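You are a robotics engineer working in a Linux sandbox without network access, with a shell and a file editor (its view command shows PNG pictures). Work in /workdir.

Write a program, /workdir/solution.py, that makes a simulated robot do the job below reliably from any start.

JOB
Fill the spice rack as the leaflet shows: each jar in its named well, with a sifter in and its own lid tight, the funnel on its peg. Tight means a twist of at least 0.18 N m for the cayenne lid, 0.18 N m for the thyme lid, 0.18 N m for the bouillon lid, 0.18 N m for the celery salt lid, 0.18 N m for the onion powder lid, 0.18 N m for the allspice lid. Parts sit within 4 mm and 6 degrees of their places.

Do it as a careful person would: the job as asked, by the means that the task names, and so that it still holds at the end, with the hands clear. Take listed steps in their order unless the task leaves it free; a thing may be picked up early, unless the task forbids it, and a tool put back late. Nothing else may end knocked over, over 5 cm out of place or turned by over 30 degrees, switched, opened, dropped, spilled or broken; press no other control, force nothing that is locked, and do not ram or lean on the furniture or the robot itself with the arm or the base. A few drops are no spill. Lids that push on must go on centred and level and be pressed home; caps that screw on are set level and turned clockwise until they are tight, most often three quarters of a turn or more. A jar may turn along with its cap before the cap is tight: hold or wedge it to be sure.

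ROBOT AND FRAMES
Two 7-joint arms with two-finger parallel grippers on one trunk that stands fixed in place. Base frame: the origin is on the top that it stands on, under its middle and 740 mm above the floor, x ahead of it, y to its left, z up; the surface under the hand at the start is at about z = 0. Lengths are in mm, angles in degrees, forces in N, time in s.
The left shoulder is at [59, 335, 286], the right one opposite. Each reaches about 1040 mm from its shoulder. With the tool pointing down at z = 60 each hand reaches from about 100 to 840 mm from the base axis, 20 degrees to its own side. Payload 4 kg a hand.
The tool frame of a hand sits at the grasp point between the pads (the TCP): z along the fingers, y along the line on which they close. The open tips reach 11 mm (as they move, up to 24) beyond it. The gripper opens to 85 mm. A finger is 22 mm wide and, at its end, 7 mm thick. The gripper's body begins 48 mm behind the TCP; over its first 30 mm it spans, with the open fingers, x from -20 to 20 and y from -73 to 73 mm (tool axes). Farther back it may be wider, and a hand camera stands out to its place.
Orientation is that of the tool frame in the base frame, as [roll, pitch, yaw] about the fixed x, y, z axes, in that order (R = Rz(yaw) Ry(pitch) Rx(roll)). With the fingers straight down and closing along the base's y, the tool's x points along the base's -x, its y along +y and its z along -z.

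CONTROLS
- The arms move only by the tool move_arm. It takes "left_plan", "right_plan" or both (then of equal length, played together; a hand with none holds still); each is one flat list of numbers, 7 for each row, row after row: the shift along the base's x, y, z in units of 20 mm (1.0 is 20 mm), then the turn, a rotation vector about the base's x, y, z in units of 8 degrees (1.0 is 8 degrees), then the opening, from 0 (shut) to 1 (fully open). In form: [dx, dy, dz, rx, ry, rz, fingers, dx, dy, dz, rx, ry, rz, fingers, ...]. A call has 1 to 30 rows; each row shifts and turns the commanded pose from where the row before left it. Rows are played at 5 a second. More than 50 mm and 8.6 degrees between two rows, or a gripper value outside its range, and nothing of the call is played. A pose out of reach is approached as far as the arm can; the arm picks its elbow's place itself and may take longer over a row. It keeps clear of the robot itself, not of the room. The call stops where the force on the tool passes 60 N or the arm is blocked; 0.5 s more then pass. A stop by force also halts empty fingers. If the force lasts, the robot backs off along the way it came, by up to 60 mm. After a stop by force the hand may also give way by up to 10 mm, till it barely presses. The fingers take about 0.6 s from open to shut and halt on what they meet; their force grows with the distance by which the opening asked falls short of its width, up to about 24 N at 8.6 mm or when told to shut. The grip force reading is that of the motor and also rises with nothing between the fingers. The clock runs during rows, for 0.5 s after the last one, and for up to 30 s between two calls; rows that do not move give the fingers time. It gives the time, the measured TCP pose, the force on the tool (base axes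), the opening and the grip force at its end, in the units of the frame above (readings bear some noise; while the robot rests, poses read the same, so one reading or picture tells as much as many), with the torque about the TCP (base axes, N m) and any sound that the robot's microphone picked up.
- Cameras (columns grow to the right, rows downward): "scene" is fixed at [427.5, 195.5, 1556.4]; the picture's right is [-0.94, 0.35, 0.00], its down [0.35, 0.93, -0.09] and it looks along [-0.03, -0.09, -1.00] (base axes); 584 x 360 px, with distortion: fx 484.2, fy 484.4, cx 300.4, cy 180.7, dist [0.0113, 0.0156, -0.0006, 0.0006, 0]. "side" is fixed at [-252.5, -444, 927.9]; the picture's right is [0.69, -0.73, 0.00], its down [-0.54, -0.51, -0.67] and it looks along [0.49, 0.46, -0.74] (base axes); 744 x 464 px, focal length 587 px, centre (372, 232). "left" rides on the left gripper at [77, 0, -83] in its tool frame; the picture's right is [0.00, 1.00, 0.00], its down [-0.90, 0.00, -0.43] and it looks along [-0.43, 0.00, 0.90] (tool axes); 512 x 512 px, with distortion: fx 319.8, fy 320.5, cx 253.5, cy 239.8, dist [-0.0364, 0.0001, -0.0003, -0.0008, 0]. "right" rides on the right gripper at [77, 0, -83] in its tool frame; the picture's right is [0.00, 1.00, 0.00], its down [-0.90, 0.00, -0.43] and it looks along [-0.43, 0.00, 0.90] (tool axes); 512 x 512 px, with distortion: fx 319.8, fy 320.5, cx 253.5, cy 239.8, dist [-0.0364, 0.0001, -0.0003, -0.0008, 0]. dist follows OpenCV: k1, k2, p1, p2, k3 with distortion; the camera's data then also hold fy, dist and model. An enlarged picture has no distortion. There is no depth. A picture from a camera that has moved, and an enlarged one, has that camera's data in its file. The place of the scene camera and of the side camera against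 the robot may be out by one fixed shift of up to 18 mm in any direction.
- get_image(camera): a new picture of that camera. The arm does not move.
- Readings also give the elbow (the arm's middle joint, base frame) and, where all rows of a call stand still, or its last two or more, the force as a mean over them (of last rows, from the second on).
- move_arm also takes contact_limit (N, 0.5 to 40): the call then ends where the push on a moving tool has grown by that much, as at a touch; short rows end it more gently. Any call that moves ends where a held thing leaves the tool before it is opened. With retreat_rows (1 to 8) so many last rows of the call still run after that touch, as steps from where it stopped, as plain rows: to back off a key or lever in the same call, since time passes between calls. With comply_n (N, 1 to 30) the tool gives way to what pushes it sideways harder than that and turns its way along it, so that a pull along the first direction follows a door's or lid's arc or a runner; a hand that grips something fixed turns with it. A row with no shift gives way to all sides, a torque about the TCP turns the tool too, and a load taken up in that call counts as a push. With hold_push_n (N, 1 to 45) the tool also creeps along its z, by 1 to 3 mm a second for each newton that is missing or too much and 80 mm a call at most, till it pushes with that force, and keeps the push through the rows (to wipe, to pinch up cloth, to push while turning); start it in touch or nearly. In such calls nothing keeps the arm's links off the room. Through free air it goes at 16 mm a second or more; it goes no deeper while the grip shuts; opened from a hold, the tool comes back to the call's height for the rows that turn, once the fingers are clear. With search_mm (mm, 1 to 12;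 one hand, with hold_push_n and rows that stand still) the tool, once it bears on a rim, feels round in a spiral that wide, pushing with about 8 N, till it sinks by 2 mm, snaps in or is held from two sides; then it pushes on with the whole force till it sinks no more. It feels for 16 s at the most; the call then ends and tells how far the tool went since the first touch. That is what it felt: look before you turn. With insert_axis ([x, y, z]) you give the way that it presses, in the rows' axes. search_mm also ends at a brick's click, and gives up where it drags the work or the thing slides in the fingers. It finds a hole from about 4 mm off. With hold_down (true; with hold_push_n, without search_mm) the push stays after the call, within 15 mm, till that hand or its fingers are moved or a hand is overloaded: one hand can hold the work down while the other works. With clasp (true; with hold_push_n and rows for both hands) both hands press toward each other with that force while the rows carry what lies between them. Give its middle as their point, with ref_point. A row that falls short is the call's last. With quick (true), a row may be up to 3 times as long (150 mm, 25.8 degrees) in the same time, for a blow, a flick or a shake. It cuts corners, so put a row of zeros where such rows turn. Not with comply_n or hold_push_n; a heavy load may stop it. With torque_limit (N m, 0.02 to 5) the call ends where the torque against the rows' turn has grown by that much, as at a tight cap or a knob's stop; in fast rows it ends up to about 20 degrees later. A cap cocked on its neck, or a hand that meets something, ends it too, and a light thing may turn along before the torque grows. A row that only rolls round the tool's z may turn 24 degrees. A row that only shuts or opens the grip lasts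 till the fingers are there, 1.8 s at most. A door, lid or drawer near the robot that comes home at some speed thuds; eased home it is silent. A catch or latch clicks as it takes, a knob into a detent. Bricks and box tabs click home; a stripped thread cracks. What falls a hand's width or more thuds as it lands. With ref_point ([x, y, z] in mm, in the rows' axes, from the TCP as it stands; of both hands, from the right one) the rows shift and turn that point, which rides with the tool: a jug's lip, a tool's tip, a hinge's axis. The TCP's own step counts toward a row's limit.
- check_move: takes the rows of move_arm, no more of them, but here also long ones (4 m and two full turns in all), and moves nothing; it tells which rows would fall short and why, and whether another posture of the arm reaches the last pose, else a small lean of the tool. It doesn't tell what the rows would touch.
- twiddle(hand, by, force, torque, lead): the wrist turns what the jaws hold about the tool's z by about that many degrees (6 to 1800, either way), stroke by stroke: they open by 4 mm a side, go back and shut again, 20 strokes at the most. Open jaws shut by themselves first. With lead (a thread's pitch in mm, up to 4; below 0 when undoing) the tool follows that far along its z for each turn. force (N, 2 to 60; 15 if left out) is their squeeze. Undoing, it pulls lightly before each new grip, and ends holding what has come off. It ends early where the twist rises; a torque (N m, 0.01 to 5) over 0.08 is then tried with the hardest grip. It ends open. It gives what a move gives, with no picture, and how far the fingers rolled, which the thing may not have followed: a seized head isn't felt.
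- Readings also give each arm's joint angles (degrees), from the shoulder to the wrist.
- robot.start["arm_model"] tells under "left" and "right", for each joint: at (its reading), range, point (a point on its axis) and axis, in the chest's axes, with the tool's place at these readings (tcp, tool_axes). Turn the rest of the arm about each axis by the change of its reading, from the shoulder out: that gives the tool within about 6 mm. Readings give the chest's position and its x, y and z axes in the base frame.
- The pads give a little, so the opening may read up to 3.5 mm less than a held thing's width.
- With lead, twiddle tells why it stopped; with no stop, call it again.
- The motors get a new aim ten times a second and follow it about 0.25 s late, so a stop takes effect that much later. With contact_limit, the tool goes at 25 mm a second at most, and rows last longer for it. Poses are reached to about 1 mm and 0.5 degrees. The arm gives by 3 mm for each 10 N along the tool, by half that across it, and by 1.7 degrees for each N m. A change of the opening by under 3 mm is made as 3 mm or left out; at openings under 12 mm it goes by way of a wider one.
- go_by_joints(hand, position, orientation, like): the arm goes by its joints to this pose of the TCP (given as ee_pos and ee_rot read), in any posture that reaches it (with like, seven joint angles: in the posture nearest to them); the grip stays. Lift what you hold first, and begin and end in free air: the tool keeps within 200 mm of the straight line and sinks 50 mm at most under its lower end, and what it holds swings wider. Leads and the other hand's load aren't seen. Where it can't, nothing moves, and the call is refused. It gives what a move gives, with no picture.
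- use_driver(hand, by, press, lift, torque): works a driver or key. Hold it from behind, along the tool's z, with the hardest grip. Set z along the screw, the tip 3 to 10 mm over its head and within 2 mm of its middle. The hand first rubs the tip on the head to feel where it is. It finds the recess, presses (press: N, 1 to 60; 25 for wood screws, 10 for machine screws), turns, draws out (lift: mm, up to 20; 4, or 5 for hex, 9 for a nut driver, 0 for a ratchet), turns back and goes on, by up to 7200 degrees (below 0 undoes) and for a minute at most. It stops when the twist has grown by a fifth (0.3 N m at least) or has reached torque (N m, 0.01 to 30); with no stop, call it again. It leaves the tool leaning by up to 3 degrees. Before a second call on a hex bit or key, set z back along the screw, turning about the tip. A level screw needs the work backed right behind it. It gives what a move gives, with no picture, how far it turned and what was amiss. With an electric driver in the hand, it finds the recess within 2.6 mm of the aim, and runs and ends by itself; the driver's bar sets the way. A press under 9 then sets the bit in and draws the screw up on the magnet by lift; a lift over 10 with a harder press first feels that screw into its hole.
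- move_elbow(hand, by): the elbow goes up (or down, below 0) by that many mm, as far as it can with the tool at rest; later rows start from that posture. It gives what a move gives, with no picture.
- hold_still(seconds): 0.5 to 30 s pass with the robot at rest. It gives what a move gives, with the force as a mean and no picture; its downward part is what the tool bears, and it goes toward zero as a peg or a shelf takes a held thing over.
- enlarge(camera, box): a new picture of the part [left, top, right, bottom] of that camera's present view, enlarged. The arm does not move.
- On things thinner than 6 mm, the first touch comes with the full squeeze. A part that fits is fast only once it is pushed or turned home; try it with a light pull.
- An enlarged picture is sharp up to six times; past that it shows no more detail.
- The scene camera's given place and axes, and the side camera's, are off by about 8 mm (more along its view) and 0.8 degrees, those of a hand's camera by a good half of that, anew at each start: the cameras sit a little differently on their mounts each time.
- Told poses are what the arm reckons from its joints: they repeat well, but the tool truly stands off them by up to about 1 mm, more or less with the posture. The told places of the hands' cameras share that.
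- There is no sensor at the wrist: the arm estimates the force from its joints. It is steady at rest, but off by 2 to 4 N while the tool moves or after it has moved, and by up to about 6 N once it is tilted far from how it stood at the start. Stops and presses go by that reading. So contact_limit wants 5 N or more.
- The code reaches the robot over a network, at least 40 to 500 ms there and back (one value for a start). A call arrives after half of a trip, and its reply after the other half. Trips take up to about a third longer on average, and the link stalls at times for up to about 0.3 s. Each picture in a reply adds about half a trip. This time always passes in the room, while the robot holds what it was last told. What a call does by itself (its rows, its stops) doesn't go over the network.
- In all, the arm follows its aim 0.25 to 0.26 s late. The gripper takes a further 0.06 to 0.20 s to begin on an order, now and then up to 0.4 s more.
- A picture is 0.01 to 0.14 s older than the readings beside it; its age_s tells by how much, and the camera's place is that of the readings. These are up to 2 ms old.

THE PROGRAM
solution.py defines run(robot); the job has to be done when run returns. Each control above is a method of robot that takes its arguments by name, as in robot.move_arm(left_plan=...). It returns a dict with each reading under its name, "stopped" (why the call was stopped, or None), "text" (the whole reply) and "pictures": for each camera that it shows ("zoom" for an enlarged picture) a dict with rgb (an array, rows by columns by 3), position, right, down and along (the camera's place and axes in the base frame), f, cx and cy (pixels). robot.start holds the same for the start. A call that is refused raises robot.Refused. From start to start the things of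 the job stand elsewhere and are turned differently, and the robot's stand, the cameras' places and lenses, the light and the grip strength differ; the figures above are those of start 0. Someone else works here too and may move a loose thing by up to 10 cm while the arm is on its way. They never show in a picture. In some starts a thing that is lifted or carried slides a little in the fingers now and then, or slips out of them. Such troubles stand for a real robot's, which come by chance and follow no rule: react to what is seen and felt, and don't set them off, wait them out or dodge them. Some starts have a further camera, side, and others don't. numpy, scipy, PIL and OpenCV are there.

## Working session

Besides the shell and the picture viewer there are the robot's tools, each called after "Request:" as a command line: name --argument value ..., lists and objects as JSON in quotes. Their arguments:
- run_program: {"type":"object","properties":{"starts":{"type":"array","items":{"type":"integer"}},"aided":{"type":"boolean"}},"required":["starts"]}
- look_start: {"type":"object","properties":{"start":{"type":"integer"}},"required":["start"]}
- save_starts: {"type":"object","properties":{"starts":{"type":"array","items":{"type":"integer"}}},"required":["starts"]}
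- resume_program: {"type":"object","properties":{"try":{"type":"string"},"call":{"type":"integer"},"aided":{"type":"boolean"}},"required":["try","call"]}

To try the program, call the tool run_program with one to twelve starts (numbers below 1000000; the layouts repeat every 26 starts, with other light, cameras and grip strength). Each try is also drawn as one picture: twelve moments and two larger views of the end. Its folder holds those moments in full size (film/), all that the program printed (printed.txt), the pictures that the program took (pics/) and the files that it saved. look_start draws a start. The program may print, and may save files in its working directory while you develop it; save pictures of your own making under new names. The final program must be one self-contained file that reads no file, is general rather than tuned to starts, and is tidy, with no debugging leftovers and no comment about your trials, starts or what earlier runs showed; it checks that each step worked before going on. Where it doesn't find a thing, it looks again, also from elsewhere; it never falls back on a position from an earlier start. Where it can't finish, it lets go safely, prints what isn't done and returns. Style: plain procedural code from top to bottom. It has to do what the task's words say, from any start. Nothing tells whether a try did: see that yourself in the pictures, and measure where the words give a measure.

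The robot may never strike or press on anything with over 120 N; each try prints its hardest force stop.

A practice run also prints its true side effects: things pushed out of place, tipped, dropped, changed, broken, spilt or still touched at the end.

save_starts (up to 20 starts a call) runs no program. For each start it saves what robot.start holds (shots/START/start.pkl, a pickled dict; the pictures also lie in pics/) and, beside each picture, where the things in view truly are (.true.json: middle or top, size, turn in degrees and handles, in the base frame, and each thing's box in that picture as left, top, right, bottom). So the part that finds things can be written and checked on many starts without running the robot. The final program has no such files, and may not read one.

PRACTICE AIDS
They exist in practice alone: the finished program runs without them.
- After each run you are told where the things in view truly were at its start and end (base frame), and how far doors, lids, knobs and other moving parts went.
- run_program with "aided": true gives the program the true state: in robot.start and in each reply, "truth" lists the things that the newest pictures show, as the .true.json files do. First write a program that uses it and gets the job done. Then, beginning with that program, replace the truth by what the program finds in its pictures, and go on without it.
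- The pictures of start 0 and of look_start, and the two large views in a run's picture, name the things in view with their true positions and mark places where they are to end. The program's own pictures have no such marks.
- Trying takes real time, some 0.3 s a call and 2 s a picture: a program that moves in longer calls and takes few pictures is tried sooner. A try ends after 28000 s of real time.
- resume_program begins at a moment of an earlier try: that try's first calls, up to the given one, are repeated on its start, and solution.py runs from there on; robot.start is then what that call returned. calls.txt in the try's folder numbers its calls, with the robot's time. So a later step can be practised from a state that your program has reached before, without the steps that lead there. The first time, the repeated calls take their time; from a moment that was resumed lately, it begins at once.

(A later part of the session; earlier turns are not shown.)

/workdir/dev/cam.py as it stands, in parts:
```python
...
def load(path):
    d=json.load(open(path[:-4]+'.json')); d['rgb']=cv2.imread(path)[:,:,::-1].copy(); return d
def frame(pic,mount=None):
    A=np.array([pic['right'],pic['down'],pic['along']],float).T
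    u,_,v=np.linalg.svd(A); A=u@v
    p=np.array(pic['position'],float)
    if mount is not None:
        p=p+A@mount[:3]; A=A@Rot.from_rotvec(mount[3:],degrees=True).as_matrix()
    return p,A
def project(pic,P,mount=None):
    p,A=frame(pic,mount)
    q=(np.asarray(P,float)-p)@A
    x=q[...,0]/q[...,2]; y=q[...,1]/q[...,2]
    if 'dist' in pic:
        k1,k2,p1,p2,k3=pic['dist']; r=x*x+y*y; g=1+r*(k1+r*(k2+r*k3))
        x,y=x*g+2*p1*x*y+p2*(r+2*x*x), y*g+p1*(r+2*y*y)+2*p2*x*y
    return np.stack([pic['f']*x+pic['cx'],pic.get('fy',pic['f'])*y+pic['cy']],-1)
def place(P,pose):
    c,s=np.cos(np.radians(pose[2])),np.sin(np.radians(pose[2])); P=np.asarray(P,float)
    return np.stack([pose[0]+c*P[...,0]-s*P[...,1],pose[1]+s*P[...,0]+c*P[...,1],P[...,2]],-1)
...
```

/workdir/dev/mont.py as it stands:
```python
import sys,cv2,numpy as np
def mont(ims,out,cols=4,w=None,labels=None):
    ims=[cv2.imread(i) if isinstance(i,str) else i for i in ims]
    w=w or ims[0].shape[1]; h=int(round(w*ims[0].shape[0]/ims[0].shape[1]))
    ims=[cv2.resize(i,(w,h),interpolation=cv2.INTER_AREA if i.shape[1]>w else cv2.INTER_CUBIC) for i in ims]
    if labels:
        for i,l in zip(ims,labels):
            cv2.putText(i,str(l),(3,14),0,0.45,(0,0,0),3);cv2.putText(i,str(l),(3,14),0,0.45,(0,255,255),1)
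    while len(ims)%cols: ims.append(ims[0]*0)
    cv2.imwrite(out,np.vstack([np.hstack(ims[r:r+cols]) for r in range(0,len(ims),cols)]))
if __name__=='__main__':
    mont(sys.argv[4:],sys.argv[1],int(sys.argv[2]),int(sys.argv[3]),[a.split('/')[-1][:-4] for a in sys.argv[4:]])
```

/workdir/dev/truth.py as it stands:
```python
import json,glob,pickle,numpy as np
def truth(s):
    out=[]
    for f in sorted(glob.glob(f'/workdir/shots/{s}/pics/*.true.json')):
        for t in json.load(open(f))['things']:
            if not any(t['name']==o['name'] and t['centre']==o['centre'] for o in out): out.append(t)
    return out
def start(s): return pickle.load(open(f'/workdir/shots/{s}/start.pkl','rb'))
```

View /workdir/v/a.png

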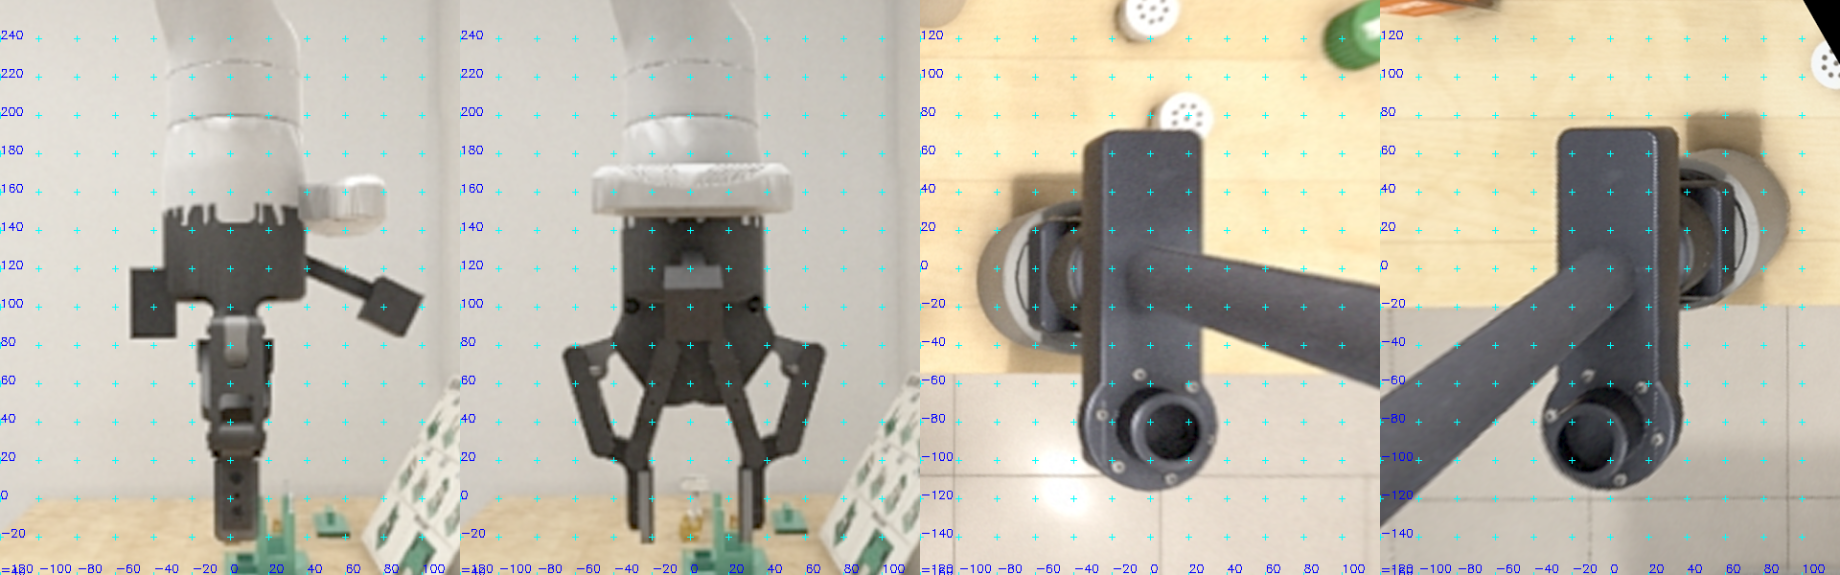

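```bash
cd /workdir/dev
cat > col.py <<'E'
from cam import *
from truth import *
def wood(rgb):
    a=rgb[:290:3,::3].reshape(-1,3).astype(float)
    a=a[(a.max(1)<250)&(a.min(1)>25)]
    u=np.log(a[:,0]/a[:,1]);v=np.log(a[:,1]/a[:,2])
    ok=(u>0.0)&(u<.45)&(v>.18)&(v<.75)
    H,e1,e2=np.histogram2d(u[ok],v[ok],[np.arange(0,.46,.01),np.arange(.18,.76,.015)])
    H=cv2.GaussianBlur(H,(0,0),1.5);i,j=np.unravel_index(H.argmax(),H.shape)
    sel=(abs(u-e1[i]-.005)<.03)&(abs(v-e2[j]-.0075)<.05)
    return np.median(a[sel],0)
def samp(pic,P):
    uv=project(pic,P)
    if not((uv>3).all() and (uv[:,0]<509).all() and (uv[:,1]<285).all()): return None
    return np.median(pic['rgb'][uv[:,1].round().astype(int),uv[:,0].round().astype(int)].astype(float),0)
ang=np.linspace(0,6.28,24)
ring=lambda r,z:np.stack([r*np.cos(ang),r*np.sin(ang),ang*0+z],1)
if __name__=='__main__':
  D={};W=[]
  for s in range(66):
    T=truth(s)
    for h in ('left','right'):
        pic=start(s)['pictures'][h];w=wood(pic['rgb']);W.append(w)
        def add(k,P):
            c=samp(pic,P)
            if c is not None: D.setdefault(k,[]).append(c/w)
        for t in T:
            q=(*t['centre'][:2],t['yaw']);n=t['name']
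            if 'lid' in n: add(n,place(ring(15,21),q))
            elif 'sifter' in n: add(n,place(ring(13,15),q))
            elif 'funnel' in n: add(n,place(ring(18,10),q))
            elif 'rack' in n:
                add('rack',place([[110,y,8] for y in range(0,50,5)],q))
            else:
                add(n+' top',place(ring(8,74),q))
                for k in range(4):
                    qq=(q[0],q[1],q[2]+90*k);nrm=place([1,0,0],(0,0,qq[2]));c=place([22,0,41],qq);d=pic['position']-c
                    if d@nrm/np.linalg.norm(d)>.4: add(n+' label',place([[22,y,z] for y in (-12,-6,0,6,12) for z in (28,36,53)],qq))
  W=np.array(W);np.set_printoptions(precision=2,suppress=True,linewidth=150)
  print('wood',np.percentile(W[:,1],[0,10,50,90,100]),np.percentile(np.log(W[:,0]/W[:,1]),[0,10,50,90,100]),np.percentile(np.log(W[:,1]/W[:,2]),[0,10,50,90,100]))
  ref=np.median(W,0);print(ref)
  im=np.full((900,900,3),255,np.uint8)
  for i,(k,v) in enumerate(sorted(D.items())):
    v=np.array(v);c=v*ref
    L=np.log(c+12);a=L[:,0]-L[:,1];b=L[:,1]-L[:,2]
    print(f'{k:24s}',len(v),np.median(c,0).round(),'rg',np.percentile(a,[3,50,97]),'gb',np.percentile(b,[3,50,97]),'val',np.percentile(c.max(1)/ref[0],[3,50,97]))
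    for x,y,cc in zip(a,b,c): 
        p=(int(300+x*330),int(620-y*330))
        if 'top' in k: cv2.drawMarker(im,p,tuple(map(float,cc[::-1])),cv2.MARKER_TILTED_CROSS,7,2)
        else: cv2.circle(im,p,3,tuple(map(float,np.minimum(cc[::-1],200))),-1 if 'label' in k else 1)
  cv2.imwrite('../v/a.png',im)
E
python3 col.py
```

```text
wood [107.  131.2 160.5 182.  199. ] [0.08 0.14 0.19 0.23 0.26] [0.18 0.28 0.35 0.41 0.5 ]
[191.5 160.5 112. ]
allspice jar label       10 [151.  64.  26.] rg [0.62 0.78 0.84] gb [0.44 0.71 1.02] val [0.6  0.79 0.9 ]
allspice jar top         16 [96. 66. 44.] rg [0.17 0.34 0.36] gb [0.29 0.32 0.36] val [0.32 0.5  0.84]
bouillon jar label       13 [145. 105.  13.] rg [0.26 0.3  0.36] gb [1.21 1.44 1.76] val [0.45 0.76 0.87]
bouillon jar top         32 [205. 164.  59.] rg [0.15 0.22 0.26] gb [0.33 0.9  0.97] val [0.8  1.07 1.25]
cayenne jar label        14 [112.  42.  31.] rg [0.53 0.89 1.4 ] gb [0.14 0.2  0.32] val [0.47 0.59 0.78]
cayenne jar top          31 [160.  56.  36.] rg [0.85 0.94 0.97] gb [0.31 0.36 0.38] val [0.6  0.83 0.95]
cayenne lid              46 [176.  47.  40.] rg [0.7  1.15 1.24] gb [0.07 0.13 0.21] val [0.7  0.92 1.01]
celery salt jar label    10 [37. 55. 91.] rg [-0.4  -0.33  0.14] gb [-0.54 -0.46  0.15] val [0.39 0.48 0.55]
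celery salt jar top      20 [169. 159. 127.] rg [0.03 0.05 0.08] gb [0.18 0.2  0.23] val [0.65 0.88 1.  ]
jar sifter               146 [213. 210. 197.] rg [-0.02  0.02  0.15] gb [0.03 0.07 0.26] val [0.68 1.11 1.3 ]
onion powder jar label   8 [81. 53. 78.] rg [0.31 0.37 0.47] gb [-0.51 -0.35 -0.26] val [0.35 0.42 0.59]
onion powder jar top     21 [217. 202. 156.] rg [0.04 0.07 0.22] gb [0.19 0.23 0.37] val [0.72 1.13 1.29]
rack                     92 [174. 127.  78.] rg [0.25 0.28 0.3 ] gb [0.36 0.45 0.52] val [0.76 0.91 1.1 ]
spice funnel             13 [137. 117.  87.] rg [0.12 0.15 0.18] gb [0.25 0.27 0.3 ] val [0.66 0.71 0.75]
thyme jar label          13 [59. 61. 35.] rg [-0.47 -0.09  0.16] gb [0.33 0.47 0.66] val [0.26 0.32 0.61]
thyme jar top            26 [101.  96.  54.] rg [0.04 0.05 0.07] gb [0.37 0.48 0.5 ] val [0.32 0.53 0.65]
thyme lid                36 [ 67. 117.  63.] rg [-0.63 -0.51 -0.13] gb [0.34 0.53 0.63] val [0.53 0.61 0.75]
```

View /workdir/v/a.png

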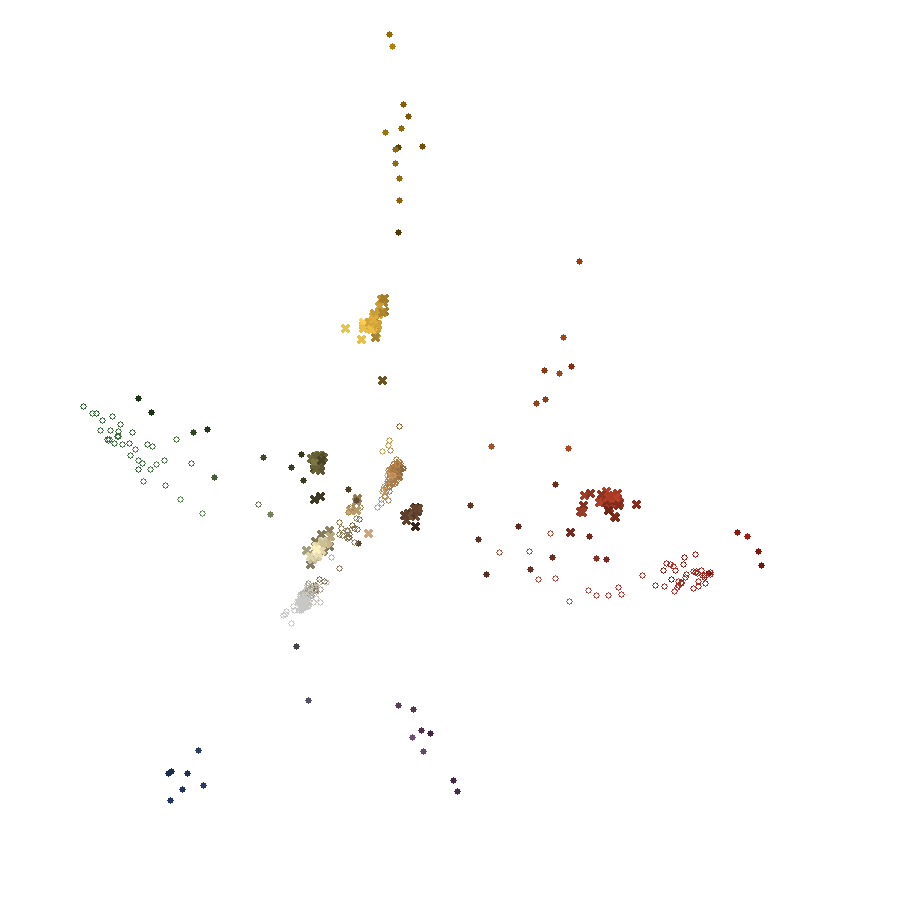

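```bash
cd /workdir/dev
python3 -c "
from col import *
import glob
for f in sorted(glob.glob('../runs/004_start25/pics/*[tm].png')):
    p=load(f);w=wood(p['rgb']);print(f[-13:],w,np.log(w[0]/w[1]).round(2),np.log(w[1]/w[2]).round(2),p['rgb'][470:500,20:60].mean((0,1)).round(), (p['rgb'].max(2)>=254).mean().round(2))
" | awk 'NR%2'; python3 -c "
from truth import *
import cv2
from mont import mont
M=np.array([(start(s)['pictures'][h]['rgb'].max(2)<55) for s in range(66) for h in ('left','right')]).mean(0)
cv2.imwrite('../v/a.png',(np.clip(M*3,0,1)*255).astype(np.uint8))"
```

```text
/000_left.png [224. 182. 124.] 0.21 0.38 [31. 26. 22.] 0.04
/002_left.png [241. 200. 139.] 0.19 0.36 [34. 30. 26.] 0.1
/007_left.png [242. 198. 136.] 0.2 0.38 [35. 30. 26.] 0.19
/012_left.png [194. 153. 102.] 0.24 0.41 [40. 33. 26.] 0.29
/017_left.png [220. 183. 126.] 0.18 0.37 [30. 26. 21.] 0.0
/023_left.png [182. 144.  94.] 0.23 0.43 [38. 31. 24.] 0.23
/026_left.png [239. 199. 138.] 0.18 0.37 [36. 30. 24.] 0.13
/030_left.png [163. 129.  85.] 0.23 0.42 [37. 30. 21.] 0.1
/034_left.png [236. 193. 135.] 0.2 0.36 [36. 30. 23.] 0.13
/037_left.png [170. 134.  88.] 0.24 0.42 [33. 26. 17.] 0.08
/041_left.png [211. 168. 114.] 0.23 0.39 [39. 33. 27.] 0.22
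/045_left.png [181. 144.  96.] 0.23 0.41 [34. 29. 23.] 0.01
/048_left.png [220. 179. 122.] 0.21 0.38 [31. 25. 19.] 0.0
055_right.png [227. 200. 146.] 0.13 0.31 [60. 55. 48.] 0.0
060_right.png [232. 197. 138.] 0.16 0.36 [69. 70. 68.] 0.1
065_right.png [228. 194. 134.] 0.16 0.37 [91. 85. 76.] 0.04
071_right.png [229. 193. 136.] 0.17 0.35 [98. 86. 67.] 0.13
076_right.png [237. 209. 153.] 0.13 0.31 [75. 69. 61.] 0.02
079_right.png [240. 209. 150.] 0.14 0.33 [43. 39. 37.] 0.08
```

View /workdir/v/a.png

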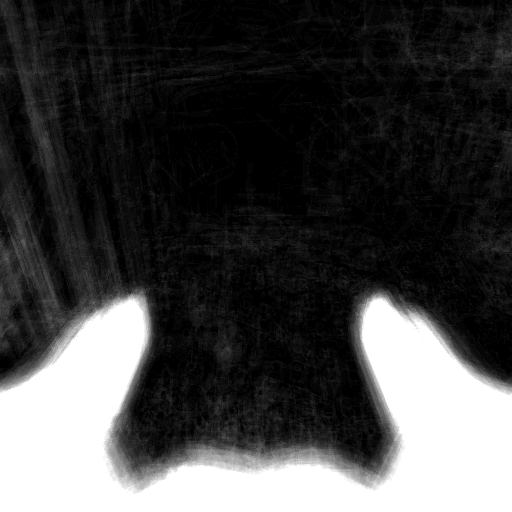

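```bash
cd /workdir; mkdir -p src
cat > src/1_model.py <<'E'
"""Fill the spice rack: jars into their wells, sifters in, lids tight, funnel on its peg.

Lengths are in mm and angles in degrees. A place on the table is (x, y, yaw), a tool pose is
(position, rotation matrix). Everything is found with the two hand cameras.
"""
import itertools

import cv2
import numpy as np
from scipy.optimize import least_squares
from scipy.spatial.transform import Rotation

# ---------------------------------------------------------------------------------------------
# The parts and the robot
# ---------------------------------------------------------------------------------------------

# In the leaflet's order: colour of label and lid, colour of the spice, and the well's middle and
# rim height in the rack's frame (x toward the peg, y toward the high row).
SPICES = {
    "bouillon": ("yellow", "yellow", (38, 48, 62)),
    "thyme": ("green", "olive", (-32, 48, 62)),
    "cayenne": ("red", "red", (-102, 48, 62)),
    "allspice": ("orange", "brown", (38, -30, 30)),
    "onion powder": ("purple", "pale", (-32, -30, 30)),
    "celery salt": ("blue", "pale", (-102, -30, 30)),
}
WELL_HALF, WELL_DEPTH = 22.7, 22
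PEG = (108, -30, 8)
JAR_HALF, JAR_SHOULDER, JAR_HEIGHT, SPICE_LEVEL = 22, 68, 82, 74
LABEL_HALF, LABEL_FOOT, LABEL_TOP = 18.7, 21, 61
SIFTER_RADIUS, SIFTER_HEIGHT = 18.5, 15
LID_RADIUS, LID_HEIGHT = 22.3, 21
FUNNEL_RADIUS, FUNNEL_HEIGHT, SPOUT_RADIUS, SPOUT_BORE = 26.3, 50, 5, 3.7

# Colours as (hue range, saturation range) in the plane of log(R/G) and log(G/B), once the
# table's wood has been balanced to WOOD.
WOOD = np.array([191.5, 160.5, 112.0])
COLOURS = {
    "red": ((-15, 28), (0.45, 9)),
    "orange": ((28, 60), (0.72, 9)),
    "yellow": ((64, 100), (0.6, 9)),
    "green": ((112, 175), (0.25, 9)),
    "blue": ((-170, -100), (0.25, 9)),
    "purple": ((-90, -20), (0.25, 9)),
    "olive": ((76, 125), (0.24, 0.7)),
    "brown": ((18, 49), (0.22, 0.7)),
    "pale": ((45, 125), (0.06, 0.23)),
    "white": ((-181, 181), (0, 0.15)),
}

HANDS = ("left", "right")
FULL_OPENING = 85


def spin(yaw):
    c, s = np.cos(np.radians(yaw)), np.sin(np.radians(yaw))
    return np.array([[c, -s, 0], [s, c, 0], [0, 0, 1]])


def turn(vector):
    return Rotation.from_rotvec(vector, degrees=True).as_matrix()


def wrap(angle, period=360):
    return (angle + period / 2) % period - period / 2


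def placed(points, place):
    """Points of a thing's own frame in the base frame."""
    return np.asarray(points, float) @ spin(place[2]).T + [place[0], place[1], 0]


def grid(*axes):
    return np.stack(np.meshgrid(*axes, indexing="ij"), -1).reshape(-1, len(axes)).astype(float)


def tip_reach(opening):
    """How far the finger tips stand beyond the TCP; they swing forward as they close."""
    return np.sqrt(57.5 ** 2 - (opening / 2 - 5.7) ** 2) - 33


def gripper_boxes(opening):
    """The gripper as boxes (x range, y range, z range) in the tool frame."""
    pad, tip = opening / 2, tip_reach(opening)
    finger = [((-11, 11), (pad, pad + 7), (tip - 8, tip)),
              ((-11, 11), (pad, pad + 14), (tip - 40, tip - 8)),
              ((-15, 15), (pad + 2, pad + 31), (tip - 57, tip - 40)),
              ((-15, 15), (pad + 10, max(pad + 33, 58)), (-55, tip - 57)),
              ((-15, 15), (40, max(pad + 33, 68)), (-85, -55))]
    mirrored = [(x, (-y[1], -y[0]), z) for x, y, z in finger]
    body = [((-20, 20), (-42, 42), (-100, -48)),
            ((-55, -30), (-20, 20), (-120, -82)),
            ((62, 100), (-15, 15), (-116, -83)),
            ((35, 80), (-47, 47), (-168, -137))]
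    return finger + mirrored + body


E
cat > src/2_vision.py <<'E'
# ---------------------------------------------------------------------------------------------
# Pictures
# ---------------------------------------------------------------------------------------------

def wood_colour(pictures):
    """The commonest warm colour in these pictures, which is the table's."""
    rgb = np.vstack([p["rgb"][:280:3, ::3].reshape(-1, 3) for p in pictures]).astype(float)
    rgb = rgb[(rgb.max(1) < 250) & (rgb.min(1) > 25)]
    ratios = np.log(rgb[:, :2] / rgb[:, 1:])
    steps = np.array([0.01, 0.015])
    edges = [np.arange(0.03, 0.4, steps[0]), np.arange(0.15, 0.7, steps[1])]
    counts = cv2.GaussianBlur(np.histogramdd(ratios, edges)[0], (0, 0), 1.5)
    i, j = np.unravel_index(counts.argmax(), counts.shape)
    peak = np.array([edges[0][i], edges[1][j]]) + steps / 2
    near = (abs(ratios - peak) < 3.2 * steps).all(1)
    return np.median(rgb[near], 0) if near.any() else WOOD


def mounted(view, mount):
    """The view with its camera moved by mount: a shift and a turn in the camera's own axes."""
    place, axes = view["told"]
    return dict(view, place=place + axes @ mount[:3], axes=axes @ turn(mount[3:]))


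def project(view, points):
    q = (np.asarray(points, float) - view["place"]) @ view["axes"]
    depth = np.maximum(q[..., 2], 0.01)
    x, y = q[..., 0] / depth, q[..., 1] / depth
    k1, k2, p1, p2, k3 = view["dist"]
    r = np.minimum(x * x + y * y, 3)
    gain = 1 + r * (k1 + r * (k2 + r * k3))
    xy = np.clip(x * y, -3, 3)
    u = x * gain + 2 * p1 * xy + p2 * (r + 2 * np.minimum(x * x, 3))
    v = y * gain + 2 * p2 * xy + p1 * (r + 2 * np.minimum(y * y, 3))
    return np.clip(np.stack([u, v], -1) * view["focal"] + view["centre"], -9000, 9000)


def sample(image, pixels):
    """Interpolated values of an image at an array of pixel positions; 0 outside."""
    flat = pixels.reshape(-1, 2).astype(np.float32)
    rows = np.pad(flat, ((0, -len(flat) % 512), (0, 0))).reshape(-1, 512, 2)
    values = cv2.remap(image, rows, None, cv2.INTER_LINEAR)
    return values.reshape(-1, *image.shape[2:])[:len(flat)].reshape(pixels.shape[:-1] + image.shape[2:])


def in_sight(view, points):
    return sample(view["open"], project(view, points)) > 0.9


def make_view(picture, wood, mount, tool, opening):
    """A hand camera's picture with its geometry, its colour maps and what the fingers leave open."""
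    rgb = cv2.GaussianBlur(picture["rgb"].astype(np.float32), (0, 0), 0.7)
    rgb *= (WOOD / wood).astype(np.float32)
    axes = Rotation.from_matrix(np.array([picture[k] for k in ("right", "down", "along")]).T)
    view = mounted({"rgb": rgb, "told": (np.array(picture["position"], float), axes.as_matrix()),
                    "focal": np.array([picture["f"], picture.get("fy", picture["f"])]),
                    "centre": np.array([picture["cx"], picture["cy"]]),
                    "dist": picture.get("dist", np.zeros(5))}, mount)
    log = np.log(rgb + 12)
    a, b = log[..., 0] - log[..., 1] - 0.02, log[..., 1] - log[..., 2] - 0.07
    hue, saturation = np.degrees(np.arctan2(b, a)), np.hypot(a, b)
    for colour, (hues, saturations) in COLOURS.items():
        view[colour] = ((hue > hues[0]) & (hue <= hues[1]) & (saturation >= saturations[0])
                        & (saturation < saturations[1])).astype(np.float32)
    view["white"] *= rgb[..., 1] > 70
    hidden = np.zeros(rgb.shape[:2], np.uint8)
    for box in gripper_boxes(opening)[:11]:
        corners = project(view, grid(*box) @ tool[1].T + tool[0])
        cv2.fillConvexPoly(hidden, cv2.convexHull(corners.astype(np.int32)), 1)
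    hidden[[0, -1]] = hidden[:, [0, -1]] = 1
    view["open"] = 1 - cv2.dilate(hidden, np.ones((9, 9), np.uint8)).astype(np.float32)
    return view


def table_cells(view, z, step):
    """A level grid at height z under the view, with each cell's pixel."""
    half = min(1.5 * (view["place"][2] - z), 650)
    middle = view["place"][:2] + np.clip(0.8 * view["axes"][:2, 2] * view["place"][2], -300, 300)
    span = np.arange(-half, half, step)
    cells = grid(middle[0] + span, middle[1] + span, [z]).reshape(len(span), len(span), 3)
    return cells, project(view, cells)


def peaks(score, least, spacing):
    """Indices of the local maxima of a map, best first."""
    smooth = cv2.GaussianBlur(score, (0, 0), 1.0)
    top = cv2.dilate(smooth, np.ones((2 * spacing + 1,) * 2, np.uint8))
    found = []
    for cell in sorted(np.argwhere((smooth >= top) & (score > least)), key=lambda c: -smooth[tuple(c)]):
        if all(abs(cell - other).max() > spacing for other in found):
            found.append(cell)
    return [tuple(cell) for cell in found]


def ring_kernel(inner, outer, step):
    span = np.arange(-int(outer / step), int(outer / step) + 1) * step
    radius = np.hypot(span[:, None], span)
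    kernel = ((radius >= inner) & (radius <= outer)).astype(np.float32)
    return kernel / kernel.sum()


def disc_seeds(view, colour, cells, pixels, radius, step):
    """Middles of level discs of that colour and radius."""
    patch = sample(view[colour] * view["open"], pixels)
    inside = cv2.filter2D(patch, -1, ring_kernel(0, radius, step))
    outside = cv2.filter2D(patch, -1, ring_kernel(radius + 12, radius + 22, step))
    score = np.where(inside > 0.4, inside - 0.7 * outside, 0).astype(np.float32)
    return [cells[cell][:2] for cell in peaks(score, 0.33, int(18 / step))[:14]]


# ---------------------------------------------------------------------------------------------
# Fitting outlines to edges. An outline is an array with a row for each point on it: the point,
# its tangent, a point inside the shape, and the colour change that marks the inside (zeros: any).
# ---------------------------------------------------------------------------------------------

BRIGHTER = np.array([0.2, 0.2, 0.6])
DARKER = np.array([-0.33, -0.33, -0.33])
ANY = np.zeros(3)


def richer(colour):
    hue = np.radians(np.mean(COLOURS[colour][0]))
    return np.array([np.cos(hue), np.sin(hue) - np.cos(hue), -np.sin(hue)])


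def outline(points, tangents, inside, cue):
    return np.stack(np.broadcast_arrays(points, tangents, np.asarray(inside, float), cue), 1)


def segment(start, end, inside, cue, count):
    start, end = np.array(start, float), np.array(end, float)
    points = start + np.linspace(0.12, 0.88, count)[:, None] * (end - start)
    return outline(points, (end - start) / np.linalg.norm(end - start), inside, cue)


def rectangle(middle, half_x, half_y, cue, counts):
    corners = [np.add(middle, (x * half_x, y * half_y, 0)) for x, y in ((-1, -1), (1, -1), (1, 1), (-1, 1))]
    return np.vstack([segment(corners[i], corners[(i + 1) % 4], middle, cue, counts[i % 2]) for i in range(4)])


def arc(radius, z, cue, middle=0, half=180, count=36):
    angles = np.radians(middle + half * (2 * (np.arange(count) + 0.5) / count - 1))
    out = np.stack([np.cos(angles), np.sin(angles), 0 * angles], 1)
    return outline(radius * out + [0, 0, z], np.cross([0, 0, 1], out), (0, 0, z), cue)


def posed(points, pose):
    """Points of a thing's frame at the pose (x, y, z, roll, pitch, yaw)."""
    return points @ (spin(pose[5]) @ turn([pose[3], pose[4], 0])).T + pose[:3]


def standing(place, z=0):
    return np.array([place[0], place[1], z, 0, 0, place[2]], float)


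def find_edges(view, shape, pose, reach):
    """For each outline point the nearest strong edge within reach pixels: pixel, normal, strength."""
    pixels, ahead, inside = (project(view, posed(p, pose))
                             for p in (shape[:, 0], shape[:, 0] + shape[:, 1], shape[:, 2]))
    normals = (ahead - pixels)[:, ::-1] * [1, -1]
    normals /= np.linalg.norm(normals, axis=1, keepdims=True) + 1e-9
    normals *= np.where(((pixels - inside) * normals).sum(1) < 0, -1, 1)[:, None]
    steps = np.arange(-np.ceil(reach) - 1.5, np.ceil(reach) + 1.6, 0.5)
    profile = sample(view["rgb"], pixels[:, None] + steps[:, None] * normals[:, None])
    change = (profile[:, :-4] - profile[:, 4:]) / (profile.mean(1, keepdims=True) + 12)
    cue = shape[:, 3]
    response = np.where(cue.any(1)[:, None], (change * cue[:, None]).sum(2), np.linalg.norm(change, axis=2) / 1.7)
    steps = steps[2:-2]
    before, here, after = response[:, :-2], response[:, 1:-1], response[:, 2:]
    crest = np.where((here >= before) & (here > after), here, 0)
    best = (crest * np.exp(-0.5 * (steps[1:-1] / reach) ** 2)).argmax(1)
    rows = np.arange(len(best))
    before, here, after = before[rows, best], here[rows, best], after[rows, best]
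    offset = steps[best + 1] + 0.25 * np.clip((before - after) / np.minimum(before - 2 * here + after, -1e-6), -2, 2)
    return pixels + offset[:, None] * normals, normals, crest[rows, best] * (sample(view["open"], pixels) > 0.9)


def edge_misses(view, shape, pose, edges):
    return ((project(view, posed(shape[:, 0], pose)) - edges[0]) * edges[1]).sum(1)


def fit_outline(view, shape, pose, doubt, reach, weakest=0.05):
    """Move a thing's pose until its outline lies on the picture's edges.

    doubt says how far off each of the six figures may be (0: fixed), reach how far in mm to look
    for edges at first. Gives the pose and the share of the visible outline that found its edge.
    """
    pose, doubt = np.array(pose, float), np.array(doubt, float)
    free, guess = doubt > 0, pose.copy()
    pixels_per_mm = view["focal"][0] / np.linalg.norm(posed(shape[:, 0].mean(0), pose) - view["place"])
    reach = max(reach * pixels_per_mm, 2.0)
    for width in (reach, max(reach * 0.6, 2.0), max(reach * 0.3, 1.5), 1.5):
        edges = find_edges(view, shape, pose, width)
        good = edges[2] > weakest
        if good.sum() < 8:
            return pose, 0.0
        weights = np.sqrt(np.minimum(edges[2] / (4 * weakest), 1)) * good
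        for _ in range(4):
            misses = edge_misses(view, shape, pose, edges)
            slopes = np.array([edge_misses(view, shape, pose + 0.05 * step, edges) - misses
                               for step in np.eye(6)[free]]).T / 0.05
            trust = weights ** 2 / (1 + (misses / (0.4 * width)) ** 2) / width ** 2
            normal = slopes.T @ (slopes * trust[:, None]) + np.diag(doubt[free] ** -2)
            pull = slopes.T @ (trust * misses) + (pose - guess)[free] / doubt[free] ** 2
            pose[free] -= np.linalg.solve(normal, pull)
    on_edge = good & (abs(edge_misses(view, shape, pose, edges)) < max(1.0, 0.6 * pixels_per_mm))
    seen = in_sight(view, posed(shape[:, 0], pose)).sum()
    return pose, on_edge.sum() / max(seen, 0.4 * len(shape))


def share(view, colour, points):
    """The share of the visible points that have this colour."""
    pixels = project(view, points)
    seen = sample(view["open"], pixels)
    return (sample(view[colour], pixels) * seen).sum(-1) / np.maximum(seen.sum(-1), 0.3 * seen.shape[-1])


def camera_from(view, pose):
    """The camera's position in a thing's own frame."""
    return (view["place"] - pose[:3]) @ spin(pose[5]) @ turn([pose[3], pose[4], 0])


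def bearing(vector):
    return np.degrees(np.arctan2(vector[1], vector[0]))


# ---------------------------------------------------------------------------------------------
# Finding the things
# ---------------------------------------------------------------------------------------------

def label_middle(spice):
    return np.add(SPICES[spice][2], (0, -35.1, 0))


def rack_outline(empty_wells=tuple(SPICES)):
    parts = [rectangle(label_middle(s), 30.8, 6.9, richer(SPICES[s][0]), (8, 3)) for s in SPICES]
    parts += [rectangle(SPICES[s][2], WELL_HALF, WELL_HALF, DARKER, (4, 4)) for s in empty_wells]
    return np.vstack(parts)


def label_points(spice):
    return label_middle(spice) + grid(np.linspace(-28, 28, 8), [-4, 4], [0])


def find_rack(view):
    """The rack's place from its row of coloured labels, with a score from 0 to 1."""
    best = (0.0, None)
    yaws = np.arange(0, 360, 3.0)
    spins = np.array([spin(yaw) for yaw in yaws])
    for spice in ("thyme", "cayenne", "onion powder", "celery salt"):
        middle = label_middle(spice)
        cells, pixels = table_cells(view, middle[2], 3)
        patch = cv2.morphologyEx(sample(view[SPICES[spice][0]], pixels), cv2.MORPH_CLOSE, np.ones((3, 3)))
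        _, _, stats, centres = cv2.connectedComponentsWithStats((patch > 0.4).astype(np.uint8))
        for area, (column, row) in zip(stats[1:, 4], centres[1:]):
            if 35 < area < 190:
                seed = cells[int(round(row)), int(round(column))]
                origins = seed - spins @ middle
                shares = [sample(view[SPICES[s][0]], project(view, origins[:, None] + label_points(s) @ spins.transpose(0, 2, 1))).mean(1)
                          for s in SPICES]
                scores = np.minimum(shares, 0.7).mean(0) / 0.7
                i = scores.argmax()
                if scores[i] > best[0]:
                    best = (scores[i], np.array([*origins[i, :2], yaws[i]]))
    return best


def find_leaflet(views, rack):
    """The middle of the leaflet's foot, with its y pointing to the wall, and a score from 0 to 1."""
    step, best = 5, (0.0, None)
    span = np.arange(-600, 601, step)
    along, across = np.meshgrid(np.arange(-260, 261, step), np.arange(-30, 31, step), indexing="ij")
    parts = [(across >= 10) & (abs(along) < 195), (across <= -10) & (abs(along) < 195),
             (abs(across) <= 10) & (along > 220), (abs(across) <= 10) & (along < -220)]
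    for yaw in rack[2] + np.r_[-40:41:2, 140:221:2]:
        cells = placed(grid(span, span[90:], [0]), (*rack[:2], yaw)).reshape(len(span), -1, 3)[:, 40:115]
        pixels = [project(view, cells) for view in views]
        seen = sum(sample(view["open"], p) for view, p in zip(views, pixels))
        white = sum(sample(view["white"] * view["open"], p) for view, p in zip(views, pixels)) / np.maximum(seen, 0.01)
        other = np.minimum(seen, 1) * (1 - white)
        paper, front, end, other_end = (cv2.filter2D(image, -1, (part / part.sum()).astype(np.float32))
                                        for image, part in zip((white, other, other, other), parts))
        score = (paper * front * (1 + end + other_end) / 3)[70:-70]
        cell = np.unravel_index(score.argmax(), score.shape)
        if score[cell] > best[0]:
            best = (score[cell], np.array([*cells[70:-70][cell][:2], yaw]))
    return best


def lid_outline(camera, colour):
    near = bearing(camera)
    if np.hypot(*camera[:2]) < 1.2 * LID_RADIUS:
        return arc(LID_RADIUS - 0.4, LID_HEIGHT - 0.6, richer(colour))
    half = np.degrees(np.arccos(LID_RADIUS / np.hypot(*camera[:2])))
    return np.vstack([arc(LID_RADIUS - 0.4, LID_HEIGHT - 0.6, richer(colour), near + 180, 180 - half, 26),
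                      arc(LID_RADIUS, 0.3, richer(colour), near, half, 20)])


def sifter_outline(camera):
    near = bearing(camera)
    return np.vstack([arc(SIFTER_RADIUS, SIFTER_HEIGHT, BRIGHTER, near + 180, 115, 30),
                      arc(SIFTER_RADIUS, SIFTER_HEIGHT, BRIGHTER, near, 65, 10)])


def funnel_outline():
    return np.vstack([arc(FUNNEL_RADIUS, 1, ANY), arc(SPOUT_BORE, FUNNEL_HEIGHT, DARKER, count=12)])


def faces_toward(camera):
    """Yaws of the jar's faces whose outside the camera sees, each with how squarely."""
    views = [(yaw, (camera - [0, 0, 41]) @ spin(yaw) - [JAR_HALF, 0, 0]) for yaw in (0, 90, 180, 270)]
    return [(yaw, ray[0] / np.linalg.norm(ray)) for yaw, ray in views]


def jar_outline(camera):
    """The labels' edges: all of those that face the camera, and the tops of the others through the glass."""
    parts = []
    for yaw, facing in faces_toward(camera):
        low, high = (np.array([[JAR_HALF, y, z] for y in (-LABEL_HALF, LABEL_HALF)]) @ spin(yaw).T
                     for z in (LABEL_FOOT, LABEL_TOP))
        middle = (low + high).mean(0) / 2
        parts.append(segment(*high, middle, ANY, 12 if facing > 0.1 else 8))
        if facing > 0.1:
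            parts += [segment(*low, middle, ANY, 8)] + [segment(low[i], high[i], middle, ANY, 7) for i in (0, 1)]
    return np.vstack(parts)


def jar_label_points(camera):
    face = grid([JAR_HALF], np.linspace(-15, 15, 5), [25, 29, 36, 53, 57])
    return np.vstack([face[:0]] + [face @ spin(yaw).T for yaw, facing in faces_toward(camera) if facing > 0.13])


def disc_points(radius, z):
    return np.vstack([arc(r * radius, z, ANY, count=n)[:, 0] for r, n in ((0.9, 16), (0.65, 10), (0.3, 4))])


def measure_lid(view, spice, pose, doubt=(8, 8, 0, 0, 0, 0), reach=6):
    colour = SPICES[spice][0]
    pose, fit = fit_outline(view, lid_outline(camera_from(view, pose), colour), pose, doubt, reach, 0.08)
    rim = arc(0.85 * LID_RADIUS, LID_HEIGHT, ANY)[:, 0]
    return pose, fit * min(share(view, colour, posed(rim, pose)) / 0.75, 1)


def measure_sifter(view, pose, doubt=(8, 8, 0, 0, 0, 0), reach=5):
    pose, fit = fit_outline(view, sifter_outline(camera_from(view, pose)), pose, doubt, reach)
    rim = arc(0.8 * SIFTER_RADIUS, SIFTER_HEIGHT, ANY)[:, 0]
    return pose, fit * min(share(view, "white", posed(rim, pose)) / 0.75, 1)


def measure_funnel(view, pose, doubt=(6, 6, 0, 0, 0, 0), reach=3):
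    return fit_outline(view, funnel_outline(), pose, doubt, reach, 0.035)


def measure_jar(view, spice, pose, doubt=(5, 5, 0, 0, 0, 8), reach=2):
    label, filling, _ = SPICES[spice]
    pose, fit = fit_outline(view, jar_outline(camera_from(view, pose)), pose, doubt, reach, 0.08)
    top = share(view, filling, posed(disc_points(14, SPICE_LEVEL), pose))
    sides = jar_label_points(camera_from(view, pose))
    side = share(view, label, posed(sides, pose)) if len(sides) else 0.35
    return pose, fit * min(top / 0.7, 1) * min(side / 0.55, 1)


def jar_guess(view, spice, seed):
    """The place near seed where a jar's edges and label colour agree best with the picture."""
    shifts = grid(np.arange(-8, 8.1, 2), np.arange(-8, 8.1, 2), [0])[:, None]
    best = (-1, None)
    for yaw in np.arange(0, 90, 6):
        pose = standing((*seed, yaw))
        camera = camera_from(view, pose)
        shape, sides = jar_outline(camera), jar_label_points(camera)
        points = posed(shape[:, 0], pose)
        normals = (project(view, posed(shape[:, 0] + shape[:, 1], pose)) - project(view, points))[:, ::-1] * [1, -1]
        normals *= 1.2 / (np.linalg.norm(normals, axis=1, keepdims=True) + 1e-9)
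        pixels = project(view, points + shifts)
        one, other = sample(view["rgb"], pixels + normals), sample(view["rgb"], pixels - normals)
        score = np.minimum(np.linalg.norm((one - other) / (one + other + 24), axis=2), 0.35).mean(1) / 0.35
        if len(sides):
            score += 0.5 * share(view, SPICES[spice][0], posed(sides, pose) + shifts)
        else:
            score += 0.3
        if score.max() > best[0]:
            best = (score.max(), standing((*(seed + shifts[score.argmax(), 0, :2]), yaw)))
    return best[1]


def funnel_seeds(view, cells, pixels, step):
    """Dark dots of the size of the spout's bore with brighter surroundings on all sides."""
    patch = np.log(sample(view["rgb"][..., 2].copy(), pixels) + 12)
    dot = cv2.morphologyEx(patch, cv2.MORPH_CLOSE, (ring_kernel(0, 6.5, step) > 0).astype(np.uint8)) - patch
    dot = cv2.filter2D(dot * (sample(view["open"], pixels) > 0.9), -1, ring_kernel(0, 2.5, step))
    plain = 1 - sample(np.maximum.reduce([view[c] for c in COLOURS if c not in ("pale", "white")]), pixels)
    alone = cv2.filter2D(dot, -1, ring_kernel(7, 20, step))
    score = (dot - 3 * alone) * (cv2.filter2D(plain, -1, ring_kernel(6, 16, step)) > 0.6)
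    return [cells[cell][:2] for cell in peaks(score.astype(np.float32), 0.12, int(10 / step))[:10]]


def find_things(view):
    """All loose things that the view shows, as (score, kind, spice, place), best first."""
    step, found = 2.0, []
    level = table_cells(view, SPICE_LEVEL, step)
    for spice, (_, filling, _) in SPICES.items():
        for seed in disc_seeds(view, filling, *level, 17, step):
            found.append(("jar", spice, *measure_jar(view, spice, jar_guess(view, spice, seed))))
    level = table_cells(view, LID_HEIGHT - 5, step)
    for spice, (colour, _, _) in SPICES.items():
        for seed in disc_seeds(view, colour, *level, LID_RADIUS, step):
            found.append(("lid", spice, *measure_lid(view, spice, standing((*seed, 0)))))
    for seed in disc_seeds(view, "white", *level, SIFTER_RADIUS, step):
        found.append(("sifter", None, *measure_sifter(view, standing((*seed, 0)))))
    for seed in funnel_seeds(view, *table_cells(view, FUNNEL_HEIGHT, step), step):
        found.append(("funnel", None, *measure_funnel(view, standing((*seed, 0)))))
    return sorted(((score, kind, spice, pose[[0, 1, 5]]) for kind, spice, pose, score in found), key=lambda f: -f[0])


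E
cat > dev/lib.py <<'E'
import sys,glob,json,pickle,types
def build(parts=None):
    return ''.join(open(f).read() for f in sorted(glob.glob('/workdir/src/[0-9]_*.py')) if parts is None or int(f.split('/')[-1][0]) in parts)
def module(parts=None):
    open('/tmp/sol_mod.py','w').write(build(parts)); sys.path.insert(0,'/tmp'); sys.dont_write_bytecode=True
    import sol_mod; return sol_mod
import numpy as np, cv2
CAM_R=np.array([[0,1,0],[-.9035,0,-.4286],[-.4286,0,.9035]]).T
def tool_of(pic):
    A=np.array([pic['right'],pic['down'],pic['along']]).T; R=A@CAM_R.T
    return np.array(pic['position'])-R@[77,0,-83],R
def load(path):
    d=json.load(open(path[:-4]+'.json')); d['rgb']=cv2.imread(path)[:,:,::-1].copy(); return d
def draw(S,view,items,scale=1):
    im=np.clip(view['rgb'],0,255).astype(np.uint8)[:,:,::-1].copy()
    im=cv2.resize(im,None,fx=scale,fy=scale,interpolation=cv2.INTER_CUBIC)
    for score,kind,spice,pose in items:
        pose=S.standing(pose) if len(pose)==3 else pose; c=S.camera_from(view,pose)
        sh={'jar':lambda:S.jar_outline(c),'lid':lambda:S.lid_outline(c,'red'),'sifter':lambda:S.sifter_outline(c),'funnel':S.funnel_outline,'rack':S.rack_outline}[kind]()
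        uv=(S.project(view,S.posed(sh[:,0],pose))+.5)*scale-.5
        for p in uv: cv2.circle(im,tuple(int(round(x*8)) for x in p),int(4*scale**.5),(255,255,0),-1,cv2.LINE_AA,3)
        cv2.putText(im,f'{kind[0]}{(spice or "")[:3]}{score:.2f}',tuple(int(x) for x in uv.min(0)),0,.4,(255,0,0),1)
    return im
E
cat > dev/eval_shots.py <<'E'
from lib import *
from truth import *
import time
S=module([1,2])
rows=[];t0=time.time()
for s in range(int(sys.argv[1]),int(sys.argv[2])):
    st=start(s);T=truth(s)
    for h in S.HANDS:
        pic=st['pictures'][h];v=S.make_view(pic,S.wood_colour([pic]),np.zeros(6),tool_of(pic),85)
        F=S.find_things(v);used=set()
        rk=[t for t in T if 'rack' in t['name']][0];rp=(*rk['centre'][:2],rk['yaw'])
        for t in T:
            if 'rack' in t['name']: continue
            kind=t['name'].split()[-1];sp=' '.join(t['name'].split()[:-1]) if kind in('jar','lid') else None
            P=S.placed(S.grid([-20,20],[-20,20],[0,t['size'][2]]),(*t['centre'][:2],t['yaw']))
            m=[i for i,f in enumerate(F) if f[1]==kind and f[2]==sp and np.hypot(*(f[3][:2]-t['centre'][:2]))<15]
            used|=set(m)
            if S.in_sight(v,P).all():
                f=F[m[0]] if m else None
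                rows.append(('T',kind,sp,f[0] if f else 0,s,h,t['centre'],S.wrap(f[3][2]-t['yaw'],90) if f else 0))
        for i,f in enumerate(F):
            q=(np.append(f[3][:2],0)-[*rp[:2],0])@S.spin(rp[2])
            if i in used or (abs(q[0])<150 and abs(q[1])<90): continue
            if f[1]=='lid' and f[2] not in('cayenne','thyme'): rows.append(('U',f[1],f[2],f[0],s,h,f[3].round(),0))
            else: rows.append(('F',f[1],f[2],f[0],s,h,f[3].round(),0))
print('time/pic',(time.time()-t0)/2/(int(sys.argv[2])-int(sys.argv[1])))
np.set_printoptions(precision=2,suppress=True,linewidth=160)
for kind in ('jar','lid','sifter','funnel'):
    T=sorted([r for r in rows if r[0]=='T' and r[1]==kind],key=lambda r:r[3]);F=sorted([r for r in rows if r[0]=='F' and r[1]==kind],key=lambda r:-r[3])
    print(kind,len(T),'true pct',np.percentile([r[3] for r in T],[2,10,25,50]),'yaw err',np.percentile([abs(r[7]) for r in T],[50,90,98]) if kind=='jar' else '')
    for r in T[:6]: print('   low',r[2],round(r[3],2),*r[4:7])
    for r in F[:6]: print('   false',r[2],round(r[3],2),*r[4:7])
print('other lids',np.histogram([r[3] for r in rows if r[0]=='U'],np.arange(0,1.11,.1))[0])
E
cd dev; python3 eval_shots.py 0 33
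```

```text
time/pic 1.1305969483924634
jar 66 true pct [0.   0.32 0.5  0.64] yaw err [ 0.83  6.35 17.71]
   low bouillon 0 14 left [493.0, 293.0, 41.0]
   low bouillon 0 20 right [719.0, 124.0, 41.0]
   low onion powder 0 21 left [452.0, 268.0, 41.0]
   low celery salt 0.1 6 left [376.0, -116.0, 41.0]
   low thyme 0.15 6 left [488.0, -140.0, 41.0]
   low celery salt 0.24 32 left [376.0, -116.0, 41.0]
   false bouillon 0.64 20 right [715. 109.  32.]
   false celery salt 0.64 4 left [314. 338.  24.]
   false celery salt 0.57 30 left [319. 330.  24.]
   false celery salt 0.52 32 left [ 259. -117.   52.]
   false onion powder 0.5 18 left [386. 397.  61.]
   false bouillon 0.31 19 left [357. 306.  21.]
lid 35 true pct [0.62 0.78 0.98 1.  ] yaw err 
   low thyme 0.59 19 right [385.0, -155.0, 11.0]
   low cayenne 0.63 2 right [445.0, -262.0, 11.0]
   low cayenne 0.74 19 right [345.0, -311.0, 11.0]
   low thyme 0.74 22 right [415.0, -287.0, 11.0]
   low cayenne 0.85 29 right [499.0, -373.0, 11.0]
   low thyme 0.89 30 right [392.0, -195.0, 11.0]
   false cayenne 0.52 26 left [515. 493.   0.]
   false cayenne 0.48 8 left [425. 368.   0.]
   false cayenne 0.48 4 right [414. 178.   0.]
   false cayenne 0.46 25 left [461. 153.   0.]
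   false cayenne 0.45 22 left [601. 333.   0.]
   false cayenne 0.44 7 left [419. 391.   0.]
sifter 71 true pct [0.57 0.97 1.   1.  ] yaw err 
   low None 0 21 left [608.0, 253.0, 8.0]
   low None 0.55 2 right [325.0, -97.0, 8.0]
   low None 0.6 23 left [330.0, 370.0, 8.0]
   low None 0.95 7 right [545.0, -132.0, 8.0]
   low None 0.95 11 left [506.0, 153.0, 8.0]
   low None 0.95 30 left [529.0, 403.0, 8.0]
   false None 0.92 18 left [380. 392.   0.]
   false None 0.8 9 left [297. 574.   0.]
   false None 0.58 8 left [ 989. -179.    0.]
   false None 0.57 20 right [ 836. -260.    0.]
   false None 0.57 23 left [441. 306.   0.]
   false None 0.55 0 left [540. 270.   0.]
funnel 4 true pct [0.92 0.92 0.93 0.94] yaw err 
   low None 0.92 13 right [362.0, -590.0, 25.0]
   low None 0.94 0 right [384.0, -267.0, 25.0]
   low None 0.94 26 right [384.0, -266.0, 25.0]
   low None 1.0 9 left [356.0, 377.0, 25.0]
   false None 0.71 27 left [508. 204.   0.]
   false None 0.69 23 right [ 820. -109.    0.]
   false None 0.67 2 right [778. -68.   0.]
   false None 0.65 2 right [ 809. -111.    0.]
   false None 0.65 2 right [761. -95.   0.]
   false None 0.65 4 right [ 745. -163.    0.]
other lids [82 24 14  6  4 11  3  3  2 29 35]
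```

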